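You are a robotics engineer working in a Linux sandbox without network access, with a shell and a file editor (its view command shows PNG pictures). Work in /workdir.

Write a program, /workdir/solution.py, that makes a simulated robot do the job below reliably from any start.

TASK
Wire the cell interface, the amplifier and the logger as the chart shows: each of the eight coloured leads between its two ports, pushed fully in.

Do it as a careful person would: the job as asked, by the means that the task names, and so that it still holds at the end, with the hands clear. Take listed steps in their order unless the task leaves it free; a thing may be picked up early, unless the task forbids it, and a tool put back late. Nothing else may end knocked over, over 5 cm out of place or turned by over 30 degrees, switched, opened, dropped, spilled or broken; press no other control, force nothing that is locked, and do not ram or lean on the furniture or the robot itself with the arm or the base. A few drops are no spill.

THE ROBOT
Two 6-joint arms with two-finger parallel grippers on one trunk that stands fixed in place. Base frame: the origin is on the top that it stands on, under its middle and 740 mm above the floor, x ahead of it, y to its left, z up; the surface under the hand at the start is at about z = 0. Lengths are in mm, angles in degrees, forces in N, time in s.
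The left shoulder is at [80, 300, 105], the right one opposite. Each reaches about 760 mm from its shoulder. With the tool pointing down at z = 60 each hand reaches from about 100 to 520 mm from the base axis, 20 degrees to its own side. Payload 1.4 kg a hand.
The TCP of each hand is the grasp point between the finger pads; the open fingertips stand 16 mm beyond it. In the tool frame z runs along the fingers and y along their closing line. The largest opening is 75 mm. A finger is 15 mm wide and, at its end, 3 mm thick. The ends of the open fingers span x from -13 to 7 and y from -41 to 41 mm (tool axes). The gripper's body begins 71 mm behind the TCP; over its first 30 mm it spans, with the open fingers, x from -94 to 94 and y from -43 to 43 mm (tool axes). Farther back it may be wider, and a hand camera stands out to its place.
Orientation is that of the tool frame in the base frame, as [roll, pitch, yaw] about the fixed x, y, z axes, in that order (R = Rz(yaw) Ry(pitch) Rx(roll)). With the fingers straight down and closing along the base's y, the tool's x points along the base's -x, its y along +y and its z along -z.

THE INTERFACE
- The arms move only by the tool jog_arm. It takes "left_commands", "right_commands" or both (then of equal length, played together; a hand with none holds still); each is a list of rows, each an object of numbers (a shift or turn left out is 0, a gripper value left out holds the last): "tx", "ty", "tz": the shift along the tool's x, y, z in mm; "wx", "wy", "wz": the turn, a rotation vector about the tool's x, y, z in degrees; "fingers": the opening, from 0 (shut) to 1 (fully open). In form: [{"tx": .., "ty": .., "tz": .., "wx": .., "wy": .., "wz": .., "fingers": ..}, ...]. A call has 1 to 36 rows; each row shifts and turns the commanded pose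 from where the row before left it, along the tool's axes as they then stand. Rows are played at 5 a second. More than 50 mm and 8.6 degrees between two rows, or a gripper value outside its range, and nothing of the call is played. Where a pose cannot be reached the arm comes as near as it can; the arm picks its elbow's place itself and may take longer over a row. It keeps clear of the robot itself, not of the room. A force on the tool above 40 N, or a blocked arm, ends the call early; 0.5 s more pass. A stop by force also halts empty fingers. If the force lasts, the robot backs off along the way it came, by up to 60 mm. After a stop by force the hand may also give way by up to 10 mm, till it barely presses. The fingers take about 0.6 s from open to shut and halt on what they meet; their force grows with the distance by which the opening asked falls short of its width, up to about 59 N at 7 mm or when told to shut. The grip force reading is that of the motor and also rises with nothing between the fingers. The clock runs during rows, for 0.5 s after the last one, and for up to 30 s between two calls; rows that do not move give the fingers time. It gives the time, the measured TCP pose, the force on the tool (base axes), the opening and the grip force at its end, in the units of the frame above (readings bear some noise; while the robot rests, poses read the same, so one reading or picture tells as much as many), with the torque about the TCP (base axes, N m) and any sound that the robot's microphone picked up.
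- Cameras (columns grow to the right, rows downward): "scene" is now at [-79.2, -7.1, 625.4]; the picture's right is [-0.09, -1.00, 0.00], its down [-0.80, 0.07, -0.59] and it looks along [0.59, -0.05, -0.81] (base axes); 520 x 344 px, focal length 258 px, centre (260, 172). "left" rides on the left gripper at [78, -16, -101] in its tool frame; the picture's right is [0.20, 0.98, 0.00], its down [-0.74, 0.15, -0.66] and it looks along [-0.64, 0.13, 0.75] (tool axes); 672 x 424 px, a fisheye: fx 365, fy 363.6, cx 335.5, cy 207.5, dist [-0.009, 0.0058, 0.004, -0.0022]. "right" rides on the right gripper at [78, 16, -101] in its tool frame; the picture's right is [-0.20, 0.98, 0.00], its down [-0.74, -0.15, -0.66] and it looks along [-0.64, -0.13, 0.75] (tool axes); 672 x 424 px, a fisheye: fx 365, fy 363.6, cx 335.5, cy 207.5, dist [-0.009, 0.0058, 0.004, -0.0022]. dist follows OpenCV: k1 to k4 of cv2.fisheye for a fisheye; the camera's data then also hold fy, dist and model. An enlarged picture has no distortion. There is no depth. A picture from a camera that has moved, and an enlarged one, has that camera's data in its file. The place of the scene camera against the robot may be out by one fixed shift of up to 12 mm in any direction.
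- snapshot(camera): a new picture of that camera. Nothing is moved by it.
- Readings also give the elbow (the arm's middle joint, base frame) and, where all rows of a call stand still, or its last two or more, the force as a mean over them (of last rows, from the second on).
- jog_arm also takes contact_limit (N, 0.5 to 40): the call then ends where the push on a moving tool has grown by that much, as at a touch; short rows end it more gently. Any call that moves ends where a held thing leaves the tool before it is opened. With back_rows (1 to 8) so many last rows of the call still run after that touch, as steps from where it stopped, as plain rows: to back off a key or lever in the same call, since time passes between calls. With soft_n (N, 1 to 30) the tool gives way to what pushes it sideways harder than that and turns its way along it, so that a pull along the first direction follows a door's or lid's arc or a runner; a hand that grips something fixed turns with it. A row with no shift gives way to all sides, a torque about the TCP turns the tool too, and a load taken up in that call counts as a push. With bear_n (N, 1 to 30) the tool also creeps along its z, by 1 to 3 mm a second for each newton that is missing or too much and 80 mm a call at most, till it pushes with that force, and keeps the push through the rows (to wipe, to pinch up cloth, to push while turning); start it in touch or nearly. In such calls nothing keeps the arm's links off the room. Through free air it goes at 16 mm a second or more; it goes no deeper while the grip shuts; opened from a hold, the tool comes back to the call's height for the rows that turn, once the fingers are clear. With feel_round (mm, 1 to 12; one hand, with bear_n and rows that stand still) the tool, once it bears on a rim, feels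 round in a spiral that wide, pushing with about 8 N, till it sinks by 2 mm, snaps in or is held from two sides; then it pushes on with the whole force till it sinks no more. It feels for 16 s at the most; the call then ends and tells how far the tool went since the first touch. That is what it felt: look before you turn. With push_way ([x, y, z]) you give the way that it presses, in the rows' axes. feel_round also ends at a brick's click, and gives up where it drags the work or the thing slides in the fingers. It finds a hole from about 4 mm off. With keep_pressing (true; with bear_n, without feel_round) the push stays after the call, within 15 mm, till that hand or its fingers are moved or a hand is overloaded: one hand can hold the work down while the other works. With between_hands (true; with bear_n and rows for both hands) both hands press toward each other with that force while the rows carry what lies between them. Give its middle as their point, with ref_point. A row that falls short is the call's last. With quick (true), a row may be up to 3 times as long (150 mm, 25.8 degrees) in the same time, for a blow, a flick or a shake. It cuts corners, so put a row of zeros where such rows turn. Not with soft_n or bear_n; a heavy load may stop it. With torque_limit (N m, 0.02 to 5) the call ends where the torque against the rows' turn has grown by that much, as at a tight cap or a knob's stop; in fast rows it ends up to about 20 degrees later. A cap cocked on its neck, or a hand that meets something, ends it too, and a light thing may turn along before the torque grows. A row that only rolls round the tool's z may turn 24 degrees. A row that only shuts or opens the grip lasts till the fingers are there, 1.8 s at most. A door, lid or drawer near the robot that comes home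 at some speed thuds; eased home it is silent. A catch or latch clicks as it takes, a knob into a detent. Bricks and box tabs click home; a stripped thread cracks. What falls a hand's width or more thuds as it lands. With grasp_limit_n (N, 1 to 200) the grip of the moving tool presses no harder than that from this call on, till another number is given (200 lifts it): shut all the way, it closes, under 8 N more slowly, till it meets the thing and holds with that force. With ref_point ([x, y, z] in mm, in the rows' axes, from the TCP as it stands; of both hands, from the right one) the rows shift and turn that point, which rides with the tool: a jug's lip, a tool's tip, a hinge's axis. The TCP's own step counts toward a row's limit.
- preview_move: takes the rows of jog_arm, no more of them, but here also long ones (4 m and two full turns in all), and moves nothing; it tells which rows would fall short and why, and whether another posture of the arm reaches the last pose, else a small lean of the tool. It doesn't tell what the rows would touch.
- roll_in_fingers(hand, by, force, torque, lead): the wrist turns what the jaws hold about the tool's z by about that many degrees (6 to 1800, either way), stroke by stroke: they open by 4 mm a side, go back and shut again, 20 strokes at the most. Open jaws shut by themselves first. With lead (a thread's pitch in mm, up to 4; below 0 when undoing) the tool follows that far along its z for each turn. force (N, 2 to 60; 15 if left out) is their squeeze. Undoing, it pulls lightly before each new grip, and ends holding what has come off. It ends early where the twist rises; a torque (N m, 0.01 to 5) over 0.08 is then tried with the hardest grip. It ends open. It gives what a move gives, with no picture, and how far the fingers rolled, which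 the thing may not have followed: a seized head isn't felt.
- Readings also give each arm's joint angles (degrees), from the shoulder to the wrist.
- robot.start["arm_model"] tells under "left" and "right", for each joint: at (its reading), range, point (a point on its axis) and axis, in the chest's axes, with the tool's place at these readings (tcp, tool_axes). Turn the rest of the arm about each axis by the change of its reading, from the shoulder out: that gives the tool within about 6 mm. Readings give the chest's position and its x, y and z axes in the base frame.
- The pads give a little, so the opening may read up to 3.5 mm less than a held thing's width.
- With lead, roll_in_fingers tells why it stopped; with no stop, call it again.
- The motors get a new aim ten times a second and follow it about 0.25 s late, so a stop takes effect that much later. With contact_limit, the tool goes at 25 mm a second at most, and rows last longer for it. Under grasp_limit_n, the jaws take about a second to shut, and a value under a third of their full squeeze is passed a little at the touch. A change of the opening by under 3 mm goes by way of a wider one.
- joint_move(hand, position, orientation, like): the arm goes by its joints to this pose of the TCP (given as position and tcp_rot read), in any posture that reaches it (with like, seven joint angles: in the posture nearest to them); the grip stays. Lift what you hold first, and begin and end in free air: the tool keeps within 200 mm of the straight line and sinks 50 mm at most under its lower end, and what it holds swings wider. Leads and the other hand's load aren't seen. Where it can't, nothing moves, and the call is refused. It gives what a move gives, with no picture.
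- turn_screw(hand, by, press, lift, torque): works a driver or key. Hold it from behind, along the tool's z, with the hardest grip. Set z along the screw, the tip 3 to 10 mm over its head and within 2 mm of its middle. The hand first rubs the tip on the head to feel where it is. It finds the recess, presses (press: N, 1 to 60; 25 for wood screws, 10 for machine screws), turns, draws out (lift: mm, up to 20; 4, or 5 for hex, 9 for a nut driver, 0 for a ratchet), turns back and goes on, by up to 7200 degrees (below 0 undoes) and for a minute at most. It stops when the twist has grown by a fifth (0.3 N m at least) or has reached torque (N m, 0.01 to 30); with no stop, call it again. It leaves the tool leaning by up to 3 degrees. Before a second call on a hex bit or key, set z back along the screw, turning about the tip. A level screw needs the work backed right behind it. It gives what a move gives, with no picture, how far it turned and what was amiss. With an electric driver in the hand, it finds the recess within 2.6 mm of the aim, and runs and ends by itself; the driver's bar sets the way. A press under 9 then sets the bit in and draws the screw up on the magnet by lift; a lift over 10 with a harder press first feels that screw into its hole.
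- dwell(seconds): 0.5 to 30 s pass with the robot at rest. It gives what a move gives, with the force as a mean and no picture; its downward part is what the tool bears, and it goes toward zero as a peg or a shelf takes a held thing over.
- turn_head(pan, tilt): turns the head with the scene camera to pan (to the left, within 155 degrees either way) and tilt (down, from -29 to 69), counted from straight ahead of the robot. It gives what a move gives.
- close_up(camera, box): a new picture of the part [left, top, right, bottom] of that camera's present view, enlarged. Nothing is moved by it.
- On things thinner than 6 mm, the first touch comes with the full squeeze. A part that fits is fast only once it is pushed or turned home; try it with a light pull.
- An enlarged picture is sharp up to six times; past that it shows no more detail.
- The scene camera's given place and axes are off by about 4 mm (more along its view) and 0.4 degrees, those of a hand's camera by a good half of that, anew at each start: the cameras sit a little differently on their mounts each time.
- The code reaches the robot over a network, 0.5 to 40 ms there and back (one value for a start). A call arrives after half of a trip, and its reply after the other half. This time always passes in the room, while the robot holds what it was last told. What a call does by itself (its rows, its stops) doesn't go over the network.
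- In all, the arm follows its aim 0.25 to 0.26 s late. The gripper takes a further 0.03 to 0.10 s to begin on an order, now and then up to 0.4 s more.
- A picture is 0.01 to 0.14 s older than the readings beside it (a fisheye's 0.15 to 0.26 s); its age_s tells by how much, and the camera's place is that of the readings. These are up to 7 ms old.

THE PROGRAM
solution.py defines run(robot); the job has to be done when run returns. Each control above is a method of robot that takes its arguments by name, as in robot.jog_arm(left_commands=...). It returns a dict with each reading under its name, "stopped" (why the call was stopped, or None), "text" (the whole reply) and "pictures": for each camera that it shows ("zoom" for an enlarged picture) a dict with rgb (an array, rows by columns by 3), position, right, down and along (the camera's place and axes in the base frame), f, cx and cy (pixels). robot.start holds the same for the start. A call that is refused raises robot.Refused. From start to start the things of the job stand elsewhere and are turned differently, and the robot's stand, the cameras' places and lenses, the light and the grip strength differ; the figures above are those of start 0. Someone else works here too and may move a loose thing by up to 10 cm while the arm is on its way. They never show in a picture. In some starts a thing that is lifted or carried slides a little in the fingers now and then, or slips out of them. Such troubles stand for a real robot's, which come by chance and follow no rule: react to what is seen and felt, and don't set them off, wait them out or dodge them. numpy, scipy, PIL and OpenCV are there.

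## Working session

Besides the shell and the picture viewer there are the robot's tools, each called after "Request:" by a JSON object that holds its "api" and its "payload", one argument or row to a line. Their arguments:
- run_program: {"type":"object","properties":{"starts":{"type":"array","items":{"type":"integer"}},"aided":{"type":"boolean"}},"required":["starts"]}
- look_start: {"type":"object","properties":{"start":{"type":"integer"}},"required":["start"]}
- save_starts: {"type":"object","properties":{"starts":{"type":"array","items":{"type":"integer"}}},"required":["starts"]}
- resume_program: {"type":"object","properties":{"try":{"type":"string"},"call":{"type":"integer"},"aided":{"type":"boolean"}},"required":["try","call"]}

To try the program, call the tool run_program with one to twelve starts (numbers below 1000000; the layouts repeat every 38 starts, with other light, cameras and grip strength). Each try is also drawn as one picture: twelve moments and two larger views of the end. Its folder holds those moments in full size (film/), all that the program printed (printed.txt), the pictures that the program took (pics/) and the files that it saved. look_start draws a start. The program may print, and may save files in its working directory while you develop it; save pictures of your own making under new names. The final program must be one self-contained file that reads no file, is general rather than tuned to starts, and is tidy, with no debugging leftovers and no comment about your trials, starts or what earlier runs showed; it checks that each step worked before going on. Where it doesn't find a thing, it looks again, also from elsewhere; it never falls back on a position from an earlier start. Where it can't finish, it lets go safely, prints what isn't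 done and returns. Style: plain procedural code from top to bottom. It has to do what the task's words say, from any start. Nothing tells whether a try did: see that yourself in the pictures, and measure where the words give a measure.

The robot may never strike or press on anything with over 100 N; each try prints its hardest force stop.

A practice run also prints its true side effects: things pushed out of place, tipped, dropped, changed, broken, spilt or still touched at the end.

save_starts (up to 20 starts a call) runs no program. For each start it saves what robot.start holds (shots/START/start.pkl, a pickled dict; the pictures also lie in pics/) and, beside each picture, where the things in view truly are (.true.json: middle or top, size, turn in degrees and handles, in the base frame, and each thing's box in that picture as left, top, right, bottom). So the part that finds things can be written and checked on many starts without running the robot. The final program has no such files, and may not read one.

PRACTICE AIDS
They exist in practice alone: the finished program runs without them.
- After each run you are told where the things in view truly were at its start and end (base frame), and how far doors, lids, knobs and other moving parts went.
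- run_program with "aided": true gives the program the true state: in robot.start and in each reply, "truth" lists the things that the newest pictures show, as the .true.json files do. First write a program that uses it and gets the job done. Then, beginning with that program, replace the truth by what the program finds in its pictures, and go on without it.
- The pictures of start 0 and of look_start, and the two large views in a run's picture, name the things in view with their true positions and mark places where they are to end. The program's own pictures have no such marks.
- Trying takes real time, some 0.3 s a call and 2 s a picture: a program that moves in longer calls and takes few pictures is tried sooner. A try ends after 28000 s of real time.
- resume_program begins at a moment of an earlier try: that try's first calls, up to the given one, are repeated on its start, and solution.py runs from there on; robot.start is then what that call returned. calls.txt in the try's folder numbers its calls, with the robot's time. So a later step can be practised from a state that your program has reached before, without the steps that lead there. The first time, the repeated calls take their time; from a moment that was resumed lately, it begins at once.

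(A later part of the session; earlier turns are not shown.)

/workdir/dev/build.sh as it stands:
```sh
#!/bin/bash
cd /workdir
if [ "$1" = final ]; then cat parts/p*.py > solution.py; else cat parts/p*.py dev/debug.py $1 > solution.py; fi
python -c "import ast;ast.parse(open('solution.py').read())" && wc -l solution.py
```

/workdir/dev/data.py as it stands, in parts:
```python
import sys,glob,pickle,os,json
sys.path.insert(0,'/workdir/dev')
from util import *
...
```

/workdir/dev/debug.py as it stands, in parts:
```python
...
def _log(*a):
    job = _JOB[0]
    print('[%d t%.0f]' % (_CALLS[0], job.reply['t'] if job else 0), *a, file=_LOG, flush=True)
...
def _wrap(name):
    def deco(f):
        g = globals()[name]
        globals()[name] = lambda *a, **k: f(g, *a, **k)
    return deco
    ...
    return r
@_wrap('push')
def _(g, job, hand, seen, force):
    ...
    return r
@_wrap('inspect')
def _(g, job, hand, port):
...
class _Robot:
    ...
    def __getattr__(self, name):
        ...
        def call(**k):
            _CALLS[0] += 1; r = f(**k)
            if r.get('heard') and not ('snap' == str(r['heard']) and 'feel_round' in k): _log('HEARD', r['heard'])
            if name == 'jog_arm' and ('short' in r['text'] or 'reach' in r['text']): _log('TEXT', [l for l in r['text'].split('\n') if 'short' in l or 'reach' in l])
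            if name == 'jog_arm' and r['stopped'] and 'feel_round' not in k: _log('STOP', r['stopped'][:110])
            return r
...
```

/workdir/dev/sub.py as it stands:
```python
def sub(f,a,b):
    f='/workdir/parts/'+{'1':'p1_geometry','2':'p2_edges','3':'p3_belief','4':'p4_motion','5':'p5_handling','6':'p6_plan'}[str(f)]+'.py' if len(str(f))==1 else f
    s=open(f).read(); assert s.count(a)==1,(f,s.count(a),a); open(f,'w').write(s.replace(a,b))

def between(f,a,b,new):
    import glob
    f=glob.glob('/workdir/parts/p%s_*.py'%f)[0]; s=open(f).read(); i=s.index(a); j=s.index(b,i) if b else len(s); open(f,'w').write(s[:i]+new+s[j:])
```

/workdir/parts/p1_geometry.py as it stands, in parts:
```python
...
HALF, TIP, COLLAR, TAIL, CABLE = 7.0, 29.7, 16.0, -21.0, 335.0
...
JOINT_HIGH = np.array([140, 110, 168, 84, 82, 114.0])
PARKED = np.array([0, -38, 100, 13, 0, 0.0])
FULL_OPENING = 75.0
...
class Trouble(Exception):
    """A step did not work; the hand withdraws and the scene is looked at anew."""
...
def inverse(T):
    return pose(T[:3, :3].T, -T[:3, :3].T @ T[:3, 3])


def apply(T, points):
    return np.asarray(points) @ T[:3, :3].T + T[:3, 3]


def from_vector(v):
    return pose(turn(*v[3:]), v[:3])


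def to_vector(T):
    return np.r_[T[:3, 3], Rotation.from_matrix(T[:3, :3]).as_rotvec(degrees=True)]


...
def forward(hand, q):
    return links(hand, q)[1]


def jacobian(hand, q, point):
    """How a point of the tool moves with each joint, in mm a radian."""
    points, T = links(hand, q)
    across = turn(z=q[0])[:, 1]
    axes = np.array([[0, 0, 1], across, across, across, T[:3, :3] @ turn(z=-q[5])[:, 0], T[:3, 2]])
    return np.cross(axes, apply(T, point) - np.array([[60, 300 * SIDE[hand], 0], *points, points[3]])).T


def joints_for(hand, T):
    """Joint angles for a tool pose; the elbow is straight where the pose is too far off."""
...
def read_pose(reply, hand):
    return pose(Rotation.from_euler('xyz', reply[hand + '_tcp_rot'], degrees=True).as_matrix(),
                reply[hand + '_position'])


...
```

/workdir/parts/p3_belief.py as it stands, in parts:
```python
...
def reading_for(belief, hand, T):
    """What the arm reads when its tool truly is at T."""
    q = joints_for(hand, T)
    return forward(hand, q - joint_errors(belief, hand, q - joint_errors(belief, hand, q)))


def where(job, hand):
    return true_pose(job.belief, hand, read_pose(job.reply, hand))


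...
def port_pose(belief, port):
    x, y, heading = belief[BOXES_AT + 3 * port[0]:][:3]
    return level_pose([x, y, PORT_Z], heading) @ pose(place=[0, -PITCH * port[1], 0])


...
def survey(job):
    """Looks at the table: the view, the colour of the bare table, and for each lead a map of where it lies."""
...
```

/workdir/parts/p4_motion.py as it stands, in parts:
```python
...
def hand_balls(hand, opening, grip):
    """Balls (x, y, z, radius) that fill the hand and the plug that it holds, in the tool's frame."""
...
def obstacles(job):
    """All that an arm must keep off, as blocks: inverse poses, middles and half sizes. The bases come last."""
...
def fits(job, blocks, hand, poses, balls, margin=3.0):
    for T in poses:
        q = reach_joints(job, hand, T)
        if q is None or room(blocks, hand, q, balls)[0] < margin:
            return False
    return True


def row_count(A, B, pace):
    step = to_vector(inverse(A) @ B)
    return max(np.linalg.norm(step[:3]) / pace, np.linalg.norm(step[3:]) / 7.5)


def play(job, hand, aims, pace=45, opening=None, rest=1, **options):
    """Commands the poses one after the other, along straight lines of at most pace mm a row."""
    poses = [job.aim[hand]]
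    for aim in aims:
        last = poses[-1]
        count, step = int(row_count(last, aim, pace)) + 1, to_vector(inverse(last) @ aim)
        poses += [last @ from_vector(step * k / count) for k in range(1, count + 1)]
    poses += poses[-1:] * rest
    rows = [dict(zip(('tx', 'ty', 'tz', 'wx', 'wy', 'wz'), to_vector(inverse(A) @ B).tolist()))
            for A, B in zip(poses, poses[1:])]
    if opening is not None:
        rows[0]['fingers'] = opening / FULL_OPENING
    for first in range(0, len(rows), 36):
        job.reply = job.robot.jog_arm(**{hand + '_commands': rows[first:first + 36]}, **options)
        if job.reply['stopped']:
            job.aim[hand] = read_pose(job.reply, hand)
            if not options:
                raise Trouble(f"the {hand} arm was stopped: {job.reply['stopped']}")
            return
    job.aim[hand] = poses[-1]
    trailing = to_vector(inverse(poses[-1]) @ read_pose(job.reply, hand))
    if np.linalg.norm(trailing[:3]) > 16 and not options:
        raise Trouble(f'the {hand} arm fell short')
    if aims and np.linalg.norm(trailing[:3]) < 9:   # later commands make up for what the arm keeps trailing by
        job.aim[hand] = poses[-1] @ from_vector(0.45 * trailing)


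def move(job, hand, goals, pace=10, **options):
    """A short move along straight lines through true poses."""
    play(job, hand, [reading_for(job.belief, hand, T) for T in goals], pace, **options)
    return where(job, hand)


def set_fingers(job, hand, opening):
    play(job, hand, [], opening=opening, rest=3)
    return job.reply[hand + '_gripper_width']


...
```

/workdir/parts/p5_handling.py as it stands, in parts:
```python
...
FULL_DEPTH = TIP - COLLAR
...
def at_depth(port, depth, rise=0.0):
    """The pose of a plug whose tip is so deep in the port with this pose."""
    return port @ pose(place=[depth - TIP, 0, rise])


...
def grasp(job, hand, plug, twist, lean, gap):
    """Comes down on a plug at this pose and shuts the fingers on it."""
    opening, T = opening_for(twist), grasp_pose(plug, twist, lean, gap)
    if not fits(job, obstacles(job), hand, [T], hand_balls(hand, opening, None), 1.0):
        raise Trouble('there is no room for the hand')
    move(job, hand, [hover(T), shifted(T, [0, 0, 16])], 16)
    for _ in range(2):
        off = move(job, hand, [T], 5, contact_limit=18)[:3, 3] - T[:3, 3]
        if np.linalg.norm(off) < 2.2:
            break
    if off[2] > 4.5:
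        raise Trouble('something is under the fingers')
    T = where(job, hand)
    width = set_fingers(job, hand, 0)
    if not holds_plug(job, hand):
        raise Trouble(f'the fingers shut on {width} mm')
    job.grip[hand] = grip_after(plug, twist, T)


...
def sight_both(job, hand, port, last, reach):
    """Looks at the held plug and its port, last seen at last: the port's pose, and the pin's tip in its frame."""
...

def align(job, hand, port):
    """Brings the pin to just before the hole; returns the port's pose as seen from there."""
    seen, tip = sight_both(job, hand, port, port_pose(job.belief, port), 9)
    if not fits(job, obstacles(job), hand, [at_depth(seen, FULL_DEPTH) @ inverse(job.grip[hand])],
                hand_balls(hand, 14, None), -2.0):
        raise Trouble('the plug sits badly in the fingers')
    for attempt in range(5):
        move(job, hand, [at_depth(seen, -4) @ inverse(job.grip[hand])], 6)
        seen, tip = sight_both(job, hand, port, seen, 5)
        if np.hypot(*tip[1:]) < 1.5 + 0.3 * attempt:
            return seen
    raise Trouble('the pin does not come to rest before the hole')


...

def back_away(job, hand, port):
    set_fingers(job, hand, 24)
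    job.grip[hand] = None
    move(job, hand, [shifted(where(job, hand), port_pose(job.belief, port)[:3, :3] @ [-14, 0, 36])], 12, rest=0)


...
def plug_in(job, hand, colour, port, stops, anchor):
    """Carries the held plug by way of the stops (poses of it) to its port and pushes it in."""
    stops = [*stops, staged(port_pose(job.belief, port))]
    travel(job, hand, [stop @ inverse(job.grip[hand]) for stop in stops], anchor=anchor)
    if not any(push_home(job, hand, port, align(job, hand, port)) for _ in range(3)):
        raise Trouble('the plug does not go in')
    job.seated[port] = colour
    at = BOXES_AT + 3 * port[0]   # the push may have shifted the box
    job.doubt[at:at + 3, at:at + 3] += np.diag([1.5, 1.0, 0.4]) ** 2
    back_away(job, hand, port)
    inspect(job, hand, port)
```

```bash
cd /workdir; for d in runs/013_*; do echo == $d; sed -n '/== step/,$p' $d/log.txt | grep -v '== step' | cut -c1-200 | head -60; done; cat runs/014_start36/printed.txt | head -60
```

```text
== runs/013_start0
[41 t43]    -> black [362.   1.] 72 right grasp 0 42 cost 559 port (1, 7) via [] cpu 1.8
[43 t56]   lying off [ 0.71 -1.15  0.4  -0.14 -0.49 -0.95] score 1.89 share 0.73
[47 t61]   shut 12.5 58.6 at [360.96  -5.27  19.75]
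[50 t66]   held off [ 2.66 -0.17 -3.09  0.24 13.22 -0.03] usual [ 3.24 -0.26 -2.24  0.41 12.63  0.21] score 0.59 share 0.61
[50 t66]   port (1, 7) off [-2.18  0.09 -0.46 -0.22  0.04 -0.2 ] share 0.95
[50 t66]   tip [-20.    -1.17   5.5 ] rot [ 0.6 13.2  0.3] slip [ 2.7 -3.1 13.2] F [ 2.7  1.2 -0.3] sh 0.61 0.95 
[52 t68]   tip [-7.11  0.94  1.53] rot [ 0.4  0.2 -0.4] slip [ 0.5  0.  -0. ] F [ 0.8 -0.   0.6] sh 0.60 0.53 
[54 t69]   tip [0.17 1.14 0.2 ] rot [-0.4 -0.4 -0.1] slip [-0.9 -0.  -0.1] F [-0.5  0.   0.3] sh 0.65 0.92 
[56 t70]   tip [-1.51 -0.96 -0.24] rot [-0.3 -0.2 -0.1] slip [ 0.1 -0.  -0.3] F [ 1.3  2.  -1. ] sh 0.64 0.94 
[58 t71]   tip [-2.31 -1.36 -0.24] rot [-0.5  0.4  0.1] slip [3.5 0.  0.5] F [-1.7 -2.   0.6] sh 0.58 0.66 
[60 t73]   tip [-0.54 -1.67 -0.32] rot [-0.2 -0.3  0.2] slip [ 1.9 -0.1 -0.7] F [-1.1 -1.1 -1.5] sh 0.55 0.68 
[62 t74]   tip [-1.53  2.51 -0.39] rot [0.3 0.2 0. ] slip [-1.9  0.1  0.6] F [-0.5 -1.6 -0.2] sh 0.57 0.94 
[64 t75]   tip [-3.07  0.11  1.62] rot [ 0.5 -0.3 -0.6] slip [-1.1 -0.1 -0.5] F [2.  1.6 0.1] sh 0.49 0.94 
[66 t76]   tip [-0.62 -0.22 -1.04] rot [0.2 0.5 0. ] slip [1.8 0.1 0.4] F [-2.3 -1.  -0.4] sh 0.55 0.96 
[67 t77] >>> black lead: the pin does not come to rest before the hole
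[81 t89]    -> blue [ 366. -364.] -63 right grasp 0 42 cost 588 port (0, 4) via [] cpu 1.4
[83 t102]   lying off [ 0.74 -0.55 -1.4  -0.48 -0.01 -2.25] score 1.97 share 0.72
[87 t106]   shut 12.9 58.6 at [ 363.61 -359.18   17.96]
[90 t116]   held off [-1.79  0.27  0.54 -0.43  0.78 -0.07] usual [-2.79  0.01  0.84 -0.74  0.96  0.22] score 0.66 share 0.56
[90 t116]   port (0, 4) off [ 0.77  0.27  2.76  0.19  0.19 -0.24] share 1.00
[90 t116]   tip [-26.66  -1.97  14.44] rot [-0.7  0.8  0.1] slip [-1.8  0.5  0.8] F [0.1 1.1 2.1] sh 0.56 1.00 
[92 t118]   tip [-3.32  0.87  1.27] rot [ 0.  -1.1 -0.1] slip [ 1.9 -0.5 -1. ] F [-1.2 -1.3  0.2] sh 0.60 1.00 
[94 t120]   tip [-1.28  0.19 -2.79] rot [0.1 1.7 0. ] slip [ 0.6 -0.5  1.6] F [ 0.8  3.  -1.4] sh 0.52 1.00 
[96 t121]   tip [-0.57 -1.88 -2.26] rot [-0.1  0.6 -0.4] slip [ 0.4 -0.1  0.1] F [2.5 3.2 0.1] sh 0.52 1.00 
[98 t122]   tip [-2.42 -0.14 -0.83] rot [-0.1  0.3 -0.2] slip [ 0.3 -0.1  0.5] F [1.9 1.8 0.2] sh 0.54 1.00 
[100 t123]   tip [-3.51 -0.24  0.76] rot [-0.2 -0.7 -0.2] slip [-1.   0.4 -0.9] F [-0.5  0.2 -0.4] sh 0.51 1.00 
[102 t124]   tip [-3.91  1.03  1.17] rot [ 0.2 -1.4  0.4] slip [-0.3  0.3 -1.3] F [-1.2 -0.3 -0.8] sh 0.61 1.00 
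[104 t125]   tip [-1.98  0.59  2.24] rot [ 0.3 -0.7  0.1] slip [-0.   0.  -0.1] F [-1.6 -3.1 -1.2] sh 0.64 1.00 
[106 t126]   tip [-2.05  0.61 -0.68] rot [-0.1  0.4  0.2] slip [-0.1 -0.   0.1] F [-1.8 -3.7 -1.5] sh 0.60 1.00 
[107 t128] >>> blue lead: the pin does not come to rest before the hole
[121 t140]    -> red [326.  24.] -93 left grasp 0 42 cost 590 port (0, 0) via [] cpu 0.9
[123 t151]   lying off [ 1.84 -0.73 -1.52  0.49 -0.03  0.06] score 1.99 share 0.74
[127 t156]   shut 12.9 58.6 at [325.39  26.97  17.23]
[130 t161]   held off [ 1.51  0.53  0.1   0.11  1.95 -0.11] usual [ 0.68  0.21  1.27 -0.02  2.    0.01] score 0.68 share 0.64
[130 t161]   port (0, 0) off [-1.94  1.11  0.06  0.37  0.29  0.29] share 1.00
[130 t161]   tip [-20.3   -3.46  14.98] rot [-0.   1.9 -0.8] slip [1.5 0.1 2. ] F [ 1.5 -2.2  0.5] sh 0.64 1.00 
[132 t164]   tip [-3.96  2.8   1.66] rot [-0.1 -0.1  0.7] slip [-0.2  0.1 -0.4] F [-1.3 -0.2  1.4] sh 0.52 1.00 
[134 t165]   tip [-4.12  2.11  1.12] rot [-0.  -1.8  0.5] slip [-1.   0.5 -1.7] F [-1.6  1.   0.7] sh 0.68 1.00 
[136 t166]   tip [-0.76 -2.14 -0.78] rot [ 0.1  1.5 -0.4] slip [ 1.  -0.6  2.1] F [-2.3  1.7 -2.3] sh 0.55 1.00 
[138 t167]   tip [-2.75 -0.51 -2.24] rot [-0.1  1.7 -0.3] slip [ 0.4 -0.2  0.9] F [ 1.5 -0.5  0.5] sh 0.61 1.00 
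[140 t168]   tip [-2.7   1.44  1.1 ] rot [ 0.8 -1.8  0.3] slip [-0.9  0.4 -1.4] F [ 2.6 -1.   0.6] sh 0.60 1.00 
[142 t170]   tip [-2.01 -1.61  1.79] rot [-0.5 -0.4 -0. ] slip [ 0.3 -0.1 -0. ] F [-2.4  0.3 -1.8] sh 0.56 1.00 
[144 t171]   tip [-2.39 -0.02  0.48] rot [-0.3 -0.5 -0.1] slip [-0.1  0.1 -0.6] F [-0.2  0.4 -0.2] sh 0.52 1.00 
[146 t172]   tip [1.91 0.27 0.25] rot [-0.1 -0.8  0.3] slip [-0.5  0.3 -0.9] F [-3.1  1.  -2. ] sh 0.68 1.00 
[148 t174]   tip [ 5.74  0.34 -1.2 ] rot [-0.2  1.4  0.1] slip [ 0.7 -0.5  1.8] F [-5.6  0.3  1.4] sh 0.55 1.00 
[150 t175]   tip [ 8.34  0.3  -2.47] rot [0.5 3.4 0.1] slip [-0.1 -0.3  2. ] F [-7.5  1.3  4.7] sh 0.71 1.00 
[152 t177]   tip [ 9.54  0.42 -1.41] rot [0.2 2.3 0. ] slip [ 0.4  0.2 -1.8] F [-9.7  0.3  4.4] sh 0.59 1.00 
[154 t179]   tip [ 9.66  0.36 -1.05] rot [-0.3  2.3 -0.1] slip [-0.3  0.1 -0.3] F [-8.6 -0.2 -0.6] sh 0.64 1.00 
[156 t180] >>> red lead: the panel is not seen well
[157 t184] >>> stopped: the left arm fell short
[157 t184] >>> not done: red, orange, yellow, green, blue, purple, white, black
[157 t184] end; real 278 s, cpu 48 s
== runs/013_start12
[41 t43]    -> black [177.  65.] 84 right grasp 0 42 cost 620 port (2, 1) via [] cpu 2.2
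[43 t57]   lying off [-7.58  1.92 -3.59 -3.41  0.53  4.05] score 1.66 share 0.37
[47 t62] >>> black lead: the right arm was stopped: stopped in row 1 (right hand): the force on the tool passed its limit at 40 N (the readings are from after the stop); the commanded pose is now the 
[59 t70]    -> white [290. 116.] -81 left grasp 0 42 cost 686 port (1, 6) via [] cpu 2.4
[61 t83]   lying off [-1.32 -3.65  0.88 -0.38 -0.02 -6.66] score 1.64 share 0.75
[64 t87]   shut 12.7 57.9 at [285.55 123.36  20.89]
[67 t93]   held off [-0.6  -0.18 -0.61  0.18  1.17 -0.16] usual [-0.47  0.23 -0.85  0.22  1.15  0.09] score 0.55 share 0.58
[67 t93]   port (1, 6) off [-0.87 -0.51 -0.04  0.04 -0.14  0.43] share 1.00
[67 t93]   tip [-23.97  -2.59  15.12] rot [-0.2  1.7 -0.9] slip [-0.6 -0.6  1.2] F [-1.5  3.6 -0.8] sh 0.58 1.00 
[69 t95]   tip [-5.71 -0.01 -0.78] rot [0.2 0.  0.2] slip [ 1.  -0.1 -0.3] F [-2.6  3.  -0.2] sh 0.57 1.00 
[71 t96]   tip [-1.55  0.19 -1.01] rot [0.1 2.1 0.2] slip [ 0.2 -0.5  2.3] F [-1.7  3.7 -1.2] sh 0.52 1.00 
[73 t98]   tip [-0.99  1.68 -1.36] rot [-0.2 -2.2  0.3] slip [ 0.1  0.4 -2.4] F [ 2.1 -4.9 -0.4] sh 0.52 1.00 
[75 t99]   tip [-3.94 -1.68  3.12] rot [-0.3 -0.6 -0.5] slip [-0.3  0.1  0.1] F [-2.5  3.7 -0.9] sh 0.51 1.00 
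[77 t100]   tip [-2.49 -1.07 -0.37] rot [ 0.4  0.9 -0.1] slip [-0.  -0.1  0.7] F [-0.3 -0.8 -1.1] sh 0.56 1.00 
[79 t101]   tip [-3.58  0.92 -2.28] rot [0.1 0.6 0.1] slip [-0.5  0.1  0.1] F [ 1.7 -3.4  0.2] sh 0.59 1.00 
[81 t102]   tip [-0.51  0.67  1.53] rot [-0.2 -1.4 -0.1] slip [ 0.5  0.1 -1.2] F [-0.4  0.9 -1.3] sh 0.53 1.00 
[83 t104]   tip [-2.84 -0.69  2.22] rot [-0.1 -0.2 -0.4] slip [-0.5  0.1  0.3] F [-1.2  2.9 -0.4] sh 0.56 1.00 
[84 t105] >>> white lead: the pin does not come to rest before the hole
[98 t117]    -> green [ 202. -100.] 105 right grasp 0 42 cost 726 port (1, 2) via [array([200.,  50.])] cpu 3.6
[100 t132]   lying off [-1.14 -0.11 -2.97 -0.28  0.5  -5.32] score 1.49 share 0.43
[103 t136]   shut 13.1 58.4 at [ 203.37 -106.68   17.29]
[106 t143]   held off [-1.43  0.01  0.47 -0.06 10.47 -0.02] usual [-1.22  0.07  0.15 -0.47 11.07  0.09] score 0.67 share 0.67
[106 t143]   port (1, 2) off [-1.43  1.24 -0.1   0.4  -0.08  0.13] share 1.00
[106 t143]   tip [-22.99  -2.94  10.92] rot [-1.  10.4  0.1] slip [-1.4  0.5 10.5] F [-1.1 -4.  -1. ] sh 0.67 1.00 
[108 t145]   tip [-2.33 -0.44 -2.75] rot [-0.2  0.3 -0.2] slip [ 1.3  0.  -0.1] F [ 0.7  2.3 -0.4] sh 0.71 0.99 
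[110 t146]   tip [-0.56 -0.8  -1.5 ] rot [-0.2  0.2 -0.2] slip [1.7 0.  0.1] F [ 0.6  1.8 -1.3] sh 0.67 0.99 
[112 t147]   tip [-4.28  0.32  0.45] rot [ 0.1 -0.2  0.1] slip [-1.8 -0.  -0.1] F [ 2.2  3.  -1.2] sh 0.68 0.96 
[114 t149]   tip [-4.49  0.97  0.84] rot [ 0.2 -0.2  0.1] slip [-0.5  0.   0. ] F [0.4 0.3 0.6] sh 0.72 0.96 
[116 t150]   tip [-4.69  1.34  1.1 ] rot [ 0.3 -0.1  0.1] slip [-1.4  0.   0. ] F [-2.1 -2.9 -0.4] sh 0.72 0.96 
[118 t151]   tip [-3.37  0.76  0.71] rot [ 0.1 -0.1  0.2] slip [-0.6 -0.  -0.1] F [-1.6 -1.9 -0.8] sh 0.70 0.98 
[120 t152]   tip [-0.23 -1.41 -1.04] rot [-0.2  0.2 -0.2] slip [ 1.5 -0.   0. ] F [0.9 1.3 1.1] sh 0.70 0.98 
[122 t153]   tip [-1.6  -0.84 -0.19] rot [-0.3  0.3 -0.2] slip [-1.2  0.   0.1] F [ 1.9  2.9 -0. ] sh 0.72 0.98 
[123 t155] >>> green lead: the pin does not come to rest before the hole
[137 t167]    -> yellow [183. 152.] -102 left grasp 0 42 cost 742 port (0, 2) via [] cpu 2.9
[139 t181]   lying off [ 1.71 -2.38  2.17 -0.7  -0.32 -0.47] score 1.91 share 0.47
[142 t185]   shut 13.0 58.0 at [181.98 156.52  21.23]
[145 t191]   held off [-1.68  0.57  0.68  0.28  2.23 -0.17] usual [-2.37  0.2   0.82  0.08  1.85 -0.16] score 0.70 share 0.65
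[145 t191]   port (0, 2) off [-0.2   2.06  0.75  0.01 -0.39  0.25] share 1.00
[145 t191]   tip [-27.03  -6.87  13.03] rot [ 0.1  3.  -0.9] slip [-1.7  0.7  2.2] F [-1.6 -1.  -1.2] sh 0.65 1.00 
[147 t194]   tip [-4.26  1.33 -0.21] rot [0.1 0.  0.1] slip [ 0.4 -0.1 -0.1] F [ 2.5 -0.5  1.2] sh 0.65 1.00 
[149 t195]   tip [-3.02  1.08 -0.45] rot [-0.  -0.1 -0.2] slip [-0.1  0.   0. ] F [-2.6  1.3 -1.1] sh 0.70 1.00 
[151 t196]   tip [-1.68 -0.17  0.95] rot [ 0.1 -0.3 -0.4] slip [ 0.1  0.  -0.1] F [3.3 1.3 2.7] sh 0.68 1.00 
[153 t197]   tip [-2.1  -0.07  0.55] rot [ 0.1 -0.2  0. ] slip [-0.  0.  0.] F [-0.3  0.8  0.4] sh 0.64 1.00 
[155 t198]   tip [-2.36 -0.34  0.23] rot [-0.3  0.2  0.3] slip [ 0.1 -0.   0. ] F [-1.5  1.  -0.5] sh 0.65 1.00 
[157 t200]   tip [ 2.29 -0.06  0.32] rot [-0.2  0.2 -0.1] slip [ 0.   0.  -0.1] F [-2.4 -0.6 -1.9] sh 0.64 1.00 
[159 t201]   tip [4.42 0.02 0.13] rot [-0.   0.5 -0.1] slip [-0.2  0.  -0. ] F [-5.  -0.4 -1.7] sh 0.64 1.00 
[161 t204]   tip [5.43 0.02 0.16] rot [ 0.   1.  -0.4] slip [-0. -0. -0.] F [-5.1  0.6 -4.8] sh 0.62 1.00 
[163 t206]   tip [5.52 0.01 0.19] rot [-0.   1.6 -0.3] slip [ 0.  -0.   0.1] F [-0.1 -0.2 -4.7] sh 0.61 1.00 
[165 t207]   tip [ 5.59 -0.07  0.37] rot [ 0.1  0.6 -0.3] slip [-0.1  0.  -0.1] F [ 1.3 -0.  -6.5] sh 0.59 0.99 
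[167 t209]   tip [ 5.76 -0.05  0.36] rot [-0.   0.7 -0.4] slip [ 0.1 -0.   0.1] F [  0.7   0.1 -10.6] sh 0.62 0.99 
[169 t211]   tip [ 6.09 -0.03  0.34] rot [-0.  -0.1 -0.1] slip [ 0. -0. -0.] F [-0.5 -1.6 -7.9] sh 0.64 1.00 
[171 t213]   tip [6.38 0.02 0.39] rot [ 0.2 -0.5  0.1] slip [-0.1  0.  -0.1] F [-2.  -0.2 -9.6] sh 0.67 0.99 
[173 t215] >>> yellow lead: the panel is not seen well
[187 t227]    -> blue [ 336. -360.] -93 right grasp 0 42 cost 750 MOVE to [ 295. -350.] -60 cpu 3.2
[189 t242]   lying off [ 7.06  0.04 -1.89 -0.97 -0.45 -0.86] score 1.97 share 0.72
[193 t248]   shut 12.8 58.3 at [ 336.06 -359.98   17.14]
[208 t260]    -> purple [197.  88.] -102 left grasp 0 42 cost 785 port (0, 5) via [] cpu 2.5
[210 t274]   lying off [-0.76 -2.48  2.09 -0.25 -0.12 -1.46] score 1.94 share 0.73
[214 t279]   shut 12.8 57.8 at [195.22  95.62  21.82]
[217 t284]   held off [-0.19  0.89 -0.28 -0.39 -0.59 -0.13] usual [-0.36 -0.09 -0.71 -0.45 -0.45  0.06] score 0.63 share 0.59
== runs/013_start36
[41 t43]    -> red [360. 236.] -87 left grasp 0 42 cost 515 port (0, 0) via [] cpu 0.9
[43 t56]   lying off [ 0.21  1.38 -1.57 -1.2   0.21 -2.54] score 1.94 share 0.79
[46 t61]   shut 12.8 55.8 at [361.93 241.37  17.21]
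[49 t66]   held off [ 1.2   0.75  0.85 -0.05 -0.81 -0.08] usual [ 0.39  0.75  1.27 -0.16 -0.52 -0.04] score 0.61 share 0.74
[49 t66]   port (0, 0) off [ 0.66  1.47 -1.07  0.38  0.97  0.34] share 0.99
[49 t66]   tip [-23.02  -2.06  17.68] rot [-0.5 -1.8 -0.6] slip [ 1.2  0.9 -0.8] F [ 0.2  0.9 -0.4] sh 0.74 0.99 
[51 t68]   tip [-5.85  2.71  0.79] rot [0.3 0.3 0.4] slip [-0.1  0.  -0.2] F [-2.9 -1.9 -2.1] sh 0.75 1.00 
[53 t70]   tip [-1.26  0.26 -1.99] rot [0.2 2.5 0. ] slip [ 1.4 -0.8  2.6] F [-0.5  0.2  1.8] sh 0.67 1.00 
[55 t71]   tip [ 0.31 -1.78 -0.24] rot [-0.4 -2.7 -0. ] slip [ 3.4 -0.1 -3.1] F [ 2.4  1.1 -0.3] sh 0.65 1.00 
[57 t72]   tip [-2.84  1.24  0.26] rot [-0.4  0.8 -0.1] slip [-1.  -0.   1.4] F [-1.6 -0.8 -2.1] sh 0.53 1.00 
[59 t73]   tip [-5.26 -0.35  0.32] rot [ 0.3  0.6 -0.2] slip [-3.1  0.7  0.1] F [ 1.8  1.7 -0.3] sh 0.59 1.00 
[61 t74]   tip [-3.93  0.32  0.52] rot [-0.1 -1.1  0.3] slip [-0.6  0.4 -1.2] F [0.6 1.1 0.5] sh 0.72 1.00 
[63 t76]   tip [ 2.13  0.42 -0.85] rot [0.3 2.1 0. ] slip [ 1.1 -0.8  2.6] F [-3.4 -0.9 -1.8] sh 0.61 1.00 
[65 t78]   tip [3.89 0.02 0.12] rot [0.3 0.7 0.2] slip [-1.   0.6 -2.4] F [-6.4  0.   0.3] sh 0.71 1.00 
[67 t80]   tip [ 5.72 -0.06  0.26] rot [0.5 1.1 0.1] slip [-0.2  0.1  0. ] F [-4.3  1.1 -5. ] sh 0.72 1.00 
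[69 t82]   tip [10.55  0.7   0.19] rot [ 1.  -0.5  0. ] slip [ 3.6 -1.  -1.9] F [-0.1  4.2 -7. ] sh 0.68 1.00 
[71 t83]   tip [ 7.82 -0.08  0.19] rot [1.1 1.9 0.2] slip [-3.5  1.1  1.9] F [-7.7  0.6 -6.4] sh 0.73 1.00 
[73 t85]   tip [ 7.94 -0.11  0.12] rot [ 1.2  1.9 -0. ] slip [-0.1  0.   0.1] F [-4.1  2.4 -7.9] sh 0.73 1.00 
[75 t87]   tip [ 8.17 -0.11  0.08] rot [ 1.1  1.9 -0.1] slip [ 0.1 -0.   0. ] F [-2.5  3.4 -9.5] sh 0.75 1.00 
[77 t89]   tip [ 8.29 -0.15  0.06] rot [1.6 2.3 0. ] slip [-0.2  0.   0.1] F [-4.7  4.2 -8.6] sh 0.67 1.00 
[79 t91]   tip [ 9.61 -0.03 -1.32] rot [1.3 3.7 0. ] slip [ 0.7 -0.4  1.5] F [ -6.    5.1 -10.9] sh 0.64 1.00 
[81 t93]   tip [10.09 -0.15 -0.38] rot [ 1.5  2.2 -0.1] slip [-0.5  0.3 -1.4] F [ -9.6   2.7 -13.4] sh 0.68 0.99 
[83 t101]   held off [ 2.26  0.57 -0.5  -0.31 -0.06 -0.04] usual [ 2.76  1.37  0.75 -0.31 -0.45  0.06] score 0.60 share 0.56
[83 t101]   port (0, 0) off [-8.47 -5.51 -1.56  0.42  0.19  0.49] share 0.87
[83 t101]   tip [6.4  1.23 0.24] rot [-1.3  0.1 -0.7] slip [ 2.3 -0.5 -0.1] F [ 3.1 -1.4  0.6] sh 0.56 0.87 
[85 t103]   tip [ 3.85  1.05 -1.38] rot [0.4 2.2 0. ] slip [-0.8 -0.4  2.8] F [ 6.3  0.9 -3.6] sh 0.58 0.77 
[87 t104]   tip [ 1.73  0.82 -1.14] rot [0.1 0.7 0.3] slip [-0.3  0.   0.3] F [ 8.7  0.5 -3.5] sh 0.64 0.86 
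[89 t105]   tip [ 0.5   0.49 -0.15] rot [-0.3 -0.4  0.6] slip [-1.   0.4 -1. ] F [ 8.1 -0.7 -5.4] sh 0.71 0.73 
[91 t106]   tip [-3.84  0.94  1.57] rot [-0.2 -2.   0.1] slip [-0.3  0.3 -1.8] F [ 3.6 -0.7 -5.6] sh 0.69 0.79 
[93 t108]   tip [-3.4   0.84  1.73] rot [ 0.  -0.1 -0.2] slip [ 0. -0. -0.] F [-3.3 -2.2  1.9] sh 0.71 0.80 
[95 t109]   tip [-0.71  0.58  0.22] rot [ 0.3  1.5 -0.3] slip [ 0.4 -0.4  1.6] F [-5.5 -0.7  7.3] sh 0.70 0.67 
[97 t110]   tip [ 0.43  0.45 -0.01] rot [0.1 1.1 0.1] slip [ 0.1 -0.  -0.1] F [-12.1  -2.6  15.5] sh 0.73 0.72 
[99 t112]   tip [ 1.13  0.62 -1.11] rot [0.6 2.7 0.3] slip [ 0.4 -0.3  1.4] F [-10.8  -2.2   5.6] sh 0.64 0.76 
[101 t114]   tip [ 1.89  0.85 -0.03] rot [0.7 1.2 0.1] slip [ 0.1  0.2 -1.7] F [-5.5 -1.  -4.8] sh 0.58 0.79 
[103 t118]   held off [-0.43 -0.25  0.06  0.29  0.33  0.07] usual [0.96 0.86 0.81 0.18 1.38 0.38] score 0.66 share 0.68
[103 t118]   port (0, 0) off [-2.49 -5.01 -4.97 -2.14 -0.08  0.52] share 0.57
[103 t118]   tip [-28.92  -3.66   3.31] rot [ 2.8 -0.4 -0.1] slip [-0.4  0.1  0.3] F [ 7.4 -0.  -4.1] sh 0.68 0.57 
[105 t120]   tip [-25.67  -3.32   0.69] rot [-3.8  0.7  1.5] slip [-0.1  0.2 -2.6] F [-23.9  -2.5  26.1] sh 0.64 0.58 
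[106 t122] >>> red lead: the left arm was stopped: stopped in row 3 (left hand): the force on the tool passed its limit at 46 N (the readings are from after the stop); the commanded pose is now the me
[107 t125] >>> stopped: the left arm fell short
[107 t125] >>> not done: red, orange, yellow, green, blue, purple, white, black
[107 t125] end; real 180 s, cpu 27 s
t: 75.9
left_position: [390.4, 431.3, 49.6]
left_tcp_rot: [-177.2, 34.2, -174.8]
left_ft_force: [-3.1, -0.7, -0.2]
left_mean force: [-12.95, -0.71, 7.31]
left_wrist_torque: [0.02, -0.02, 0.0]
left_gripper_width: 12.8
left_finger_force: 55.8
left_joint angles: [-26.2, 2.5, 0.0, 123.1, 22.9, 75.8, -17.8]
left_elbow: [88.1, 314.0, 368.9]
right_position: [348.1, -296.2, 503.6]
right_tcp_rot: [-0.2, 74.8, 0.5]
right_ft_force: [0.6, 0.0, 2.3]
right_mean force: [-0.19, 0.52, -0.19]
right_wrist_torque: [0.03, 0.04, -0.04]
right_gripper_width: 0.0
right_finger_force: 43.0
right_joint angles: [0.8, -37.9, 0.0, 99.4, 13.2, 90.1, -0.1]
right_elbow: [-82.1, -302.0, 312.9]
left joints allow a turn about the tool's z of: [100.0, -140.0]
the left tool went since the first touch: [14.3, 0.7, 3.8]
chest position: [-0.0, -0.1, 105.0]
chest axes: [[1.0, 0.0, 0.0], [0.0, 1.0, 0.0], [0.0, 0.0, 1.0]]
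head pan, tilt: [0.1, 60.0]
heard: snap
stopped in row 2 (left hand): it sank and bears again, or is held from two sides; the commanded pose is now the measured one
['stopped', 'text', 't', 'left_position', 'left_tcp_rot', 'left_ft_force', 'left_mean force', 'left_wrist_torque', 'left_gripper_width', 'left_finger_force', 'left_joint angles', 'left_elbow', 'right_position', 'right_tcp_rot', 'right_ft_force', 'right_mean force', 'right_wrist_torque', 'right_gripper_width', 'right_finger_force', 'right_joint angles', 'right_elbow', "left joints allow a turn about the tool's z of", 'the left tool went since the first touch', 'chest position', 'chest axes', 'head pan, tilt', 'heard', 'stopped in row 2 (left hand)', 'pictures']
t: 77.6
left_position: [390.5, 431.3, 49.6]
left_tcp_rot: [-177.2, 34.2, -174.8]
left_ft_force: [-3.4, 0.2, 1.0]
left_mean force: [-3.33, -0.38, 1.21]
left_wrist_torque: [0.02, -0.21, -0.03]
left_gripper_width: 12.8
left_finger_force: 55.3
left_joint angles: [-26.2, 2.5, 0.0, 123.1, 22.8, 75.8, -17.8]
left_elbow: [88.1, 314.0, 368.9]
right_position: [348.0, -296.2, 503.7]
right_tcp_rot: [-0.2, 74.8, 0.5]
right_ft_force: [0.3, 0.8, 1.7]
right_mean force: [0.09, 1.16, 1.26]
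right_wrist_torque: [0.04, 0.04, -0.03]
right_gripper_width: 0.0
right_finger_force: 43.0
right_joint angles: [0.8, -37.9, 0.0, 99.4, 13.2, 90.1, -0.1]
right_elbow: [-82.1, -302.0, 312.9]
chest position: [-0.0, -0.1, 105.0]
chest axes: [[1.0, 0.0, 0.0], [0.0, 1.0, 0.0], [0.0, 0.0, 1.0]]
head pan, tilt: [0.1, 60.0]
```

```bash
cd /workdir; cat > tmp/ed.py <<'EOF'
import sys; sys.path.insert(0,'/workdir/dev')
from sub import *
sub(1,"PARKED = np.array", "STIFFNESS = np.array([225, 225, 300, 15, 13, 13]) * 1000.0   # of the soft joints, in N mm a radian\nPARKED = np.array")
between(4,'def play(','def move(','''def play(job, hand, aims, pace=45, opening=None, rest=1, free=True, **options):
    """Commands the poses one after the other, along straight lines of at most pace mm a row.

    free: nothing holds the tool, so that it has to arrive.
    """
    poses = [job.aim[hand]]
    for aim in aims:
        last = poses[-1]
        count, step = int(row_count(last, aim, pace)) + 1, to_vector(inverse(last) @ aim)
        poses += [last @ from_vector(step * k / count) for k in range(1, count + 1)]
    poses += poses[-1:] * rest
    rows = [dict(zip(('tx', 'ty', 'tz', 'wx', 'wy', 'wz'), to_vector(inverse(A) @ B).tolist()))
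            for A, B in zip(poses, poses[1:])]
    if opening is not None:
        rows[0]['fingers'] = opening / FULL_OPENING
    for first in range(0, len(rows), 36):
        job.reply = job.robot.jog_arm(**{hand + '_commands': rows[first:first + 36]}, **options)
        if job.reply['stopped']:
            job.aim[hand] = read_pose(job.reply, hand)
            if not options:
                raise Trouble(f"the {hand} arm was stopped: {job.reply['stopped']}")
            return
    job.aim[hand] = poses[-1]
    trailing = to_vector(inverse(poses[-1]) @ read_pose(job.reply, hand))
    if free and np.linalg.norm(trailing[:3]) > 16:
        raise Trouble(f'the {hand} arm fell short')
    if free and aims and np.linalg.norm(trailing[:3]) < 9:   # later commands make up for what the arm trails by
        job.aim[hand] = poses[-1] @ from_vector(0.45 * trailing)


''')
sub(4,"opening=opening, rest=3)","opening=opening, rest=3, free=False)")
sub(5,"5, contact_limit=18)[:3, 3]","5, free=False, contact_limit=18)[:3, 3]")
sub(5,"move(job, hand, [T], 5, contact_limit=18)\n","move(job, hand, [T], 5, free=False, contact_limit=18)\n")
between(5,'def align(','def back_away(','''def press(job, hand, seen, depth, force, pace):
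    """Takes the pin to a depth, with the soft joints wound up so that they push it along its axis with this force.

    Tells whether the plug snapped home.
    """
    grip = job.grip[hand]
    q = joints_for(hand, reading_for(job.belief, hand, at_depth(seen, depth) @ inverse(grip)))
    torques = jacobian(hand, q, grip[:3, 3]).T @ seen[:3, 0] * force
    play(job, hand, [forward(hand, q + np.degrees(torques / STIFFNESS))], pace, free=False)
    return 'snap' in str(job.reply.get('heard'))


def enter(job, hand, port):
    """Puts the pin of the held plug into the hole; returns the port's pose as seen from there."""
    seen, tip = sight_both(job, hand, port, port_pose(job.belief, port), 9)
    if not fits(job, obstacles(job), hand, [at_depth(seen, FULL_DEPTH) @ inverse(job.grip[hand])],
                hand_balls(hand, 14, None), -2.0):
        raise Trouble('the plug sits badly in the fingers')
    for attempt in range(9):
        move(job, hand, [at_depth(seen, -4) @ inverse(job.grip[hand])], 6)
        seen, tip = sight_both(job, hand, port, seen, 5)
        if np.hypot(*tip[1:]) < 1.6 + 0.2 * attempt:
            press(job, hand, seen, 6, 1.5, 4)
            seen, tip = sight_both(job, hand, port, seen, 5)
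            if tip[0] > 2.5 and np.hypot(*tip[1:]) < 1.2:
                return seen
    raise Trouble('the pin does not find the hole')


def push_home(job, hand, port, seen):
    """Pushes the plug on, no harder than it takes, and eases off again; tells whether it snapped home."""
    snapped = False
    for force in (5, 8, 11, 14, 17, 20, 23):
        snapped = press(job, hand, seen, 11, force, 6)
        if snapped:
            press(job, hand, seen, FULL_DEPTH + 1, force, 6)
            break
    press(job, hand, seen, FULL_DEPTH, 0, 12)
    return snapped


''')
sub(5,'''    if not any(push_home(job, hand, port, align(job, hand, port)) for _ in range(3)):
        raise Trouble('the plug does not go in')
''','''    push_home(job, hand, port, enter(job, hand, port))
''')
s=open('/workdir/dev/debug.py').read()
i=s.index("@_wrap('push')"); j=s.index("@_wrap('inspect')")
s=s[:i]+'''@_wrap('press')
def _(g, job, hand, seen, depth, force, pace):
    r = g(job, hand, seen, depth, force, pace); y = job.reply
    v = inverse(seen) @ where(job, hand) @ job.grip[hand]
    _log('  PRESS', depth, force, 'SNAP' if r else '', 'read', apply(v, [TIP, 0, 0]), to_vector(v)[3:], 'F', np.array(y[hand + '_ft_force']) @ seen[:3, :3])
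    if _PEEK and force != 1.5:
        grip = job.grip[hand]
        try: sight_both(job, hand, _PORT[0], seen, 6)
        except Trouble as t: _log('   peek', t)
        job.grip[hand] = grip
    return r
_PEEK = True; _PORT = [None]
@_wrap('push_home')
def _(g, job, hand, port, seen):
    _PORT[0] = port
    return g(job, hand, port, seen)
_MAX = [4]
@_wrap('do_step')
def _(g, *a):
    g(*a); _MAX[0] -= 1
    if not _MAX[0]: survey(a[0]); raise Trouble('enough')
'''+s[j:]
s=s.replace("if r.get('heard') and not ('snap' == str(r['heard']) and 'feel_round' in k)","if r.get('heard') and 'snap' != str(r['heard'])")
open('/workdir/dev/debug.py','w').write(s)
EOF
python tmp/ed.py && dev/build.sh
```

```text
1392 solution.py
```

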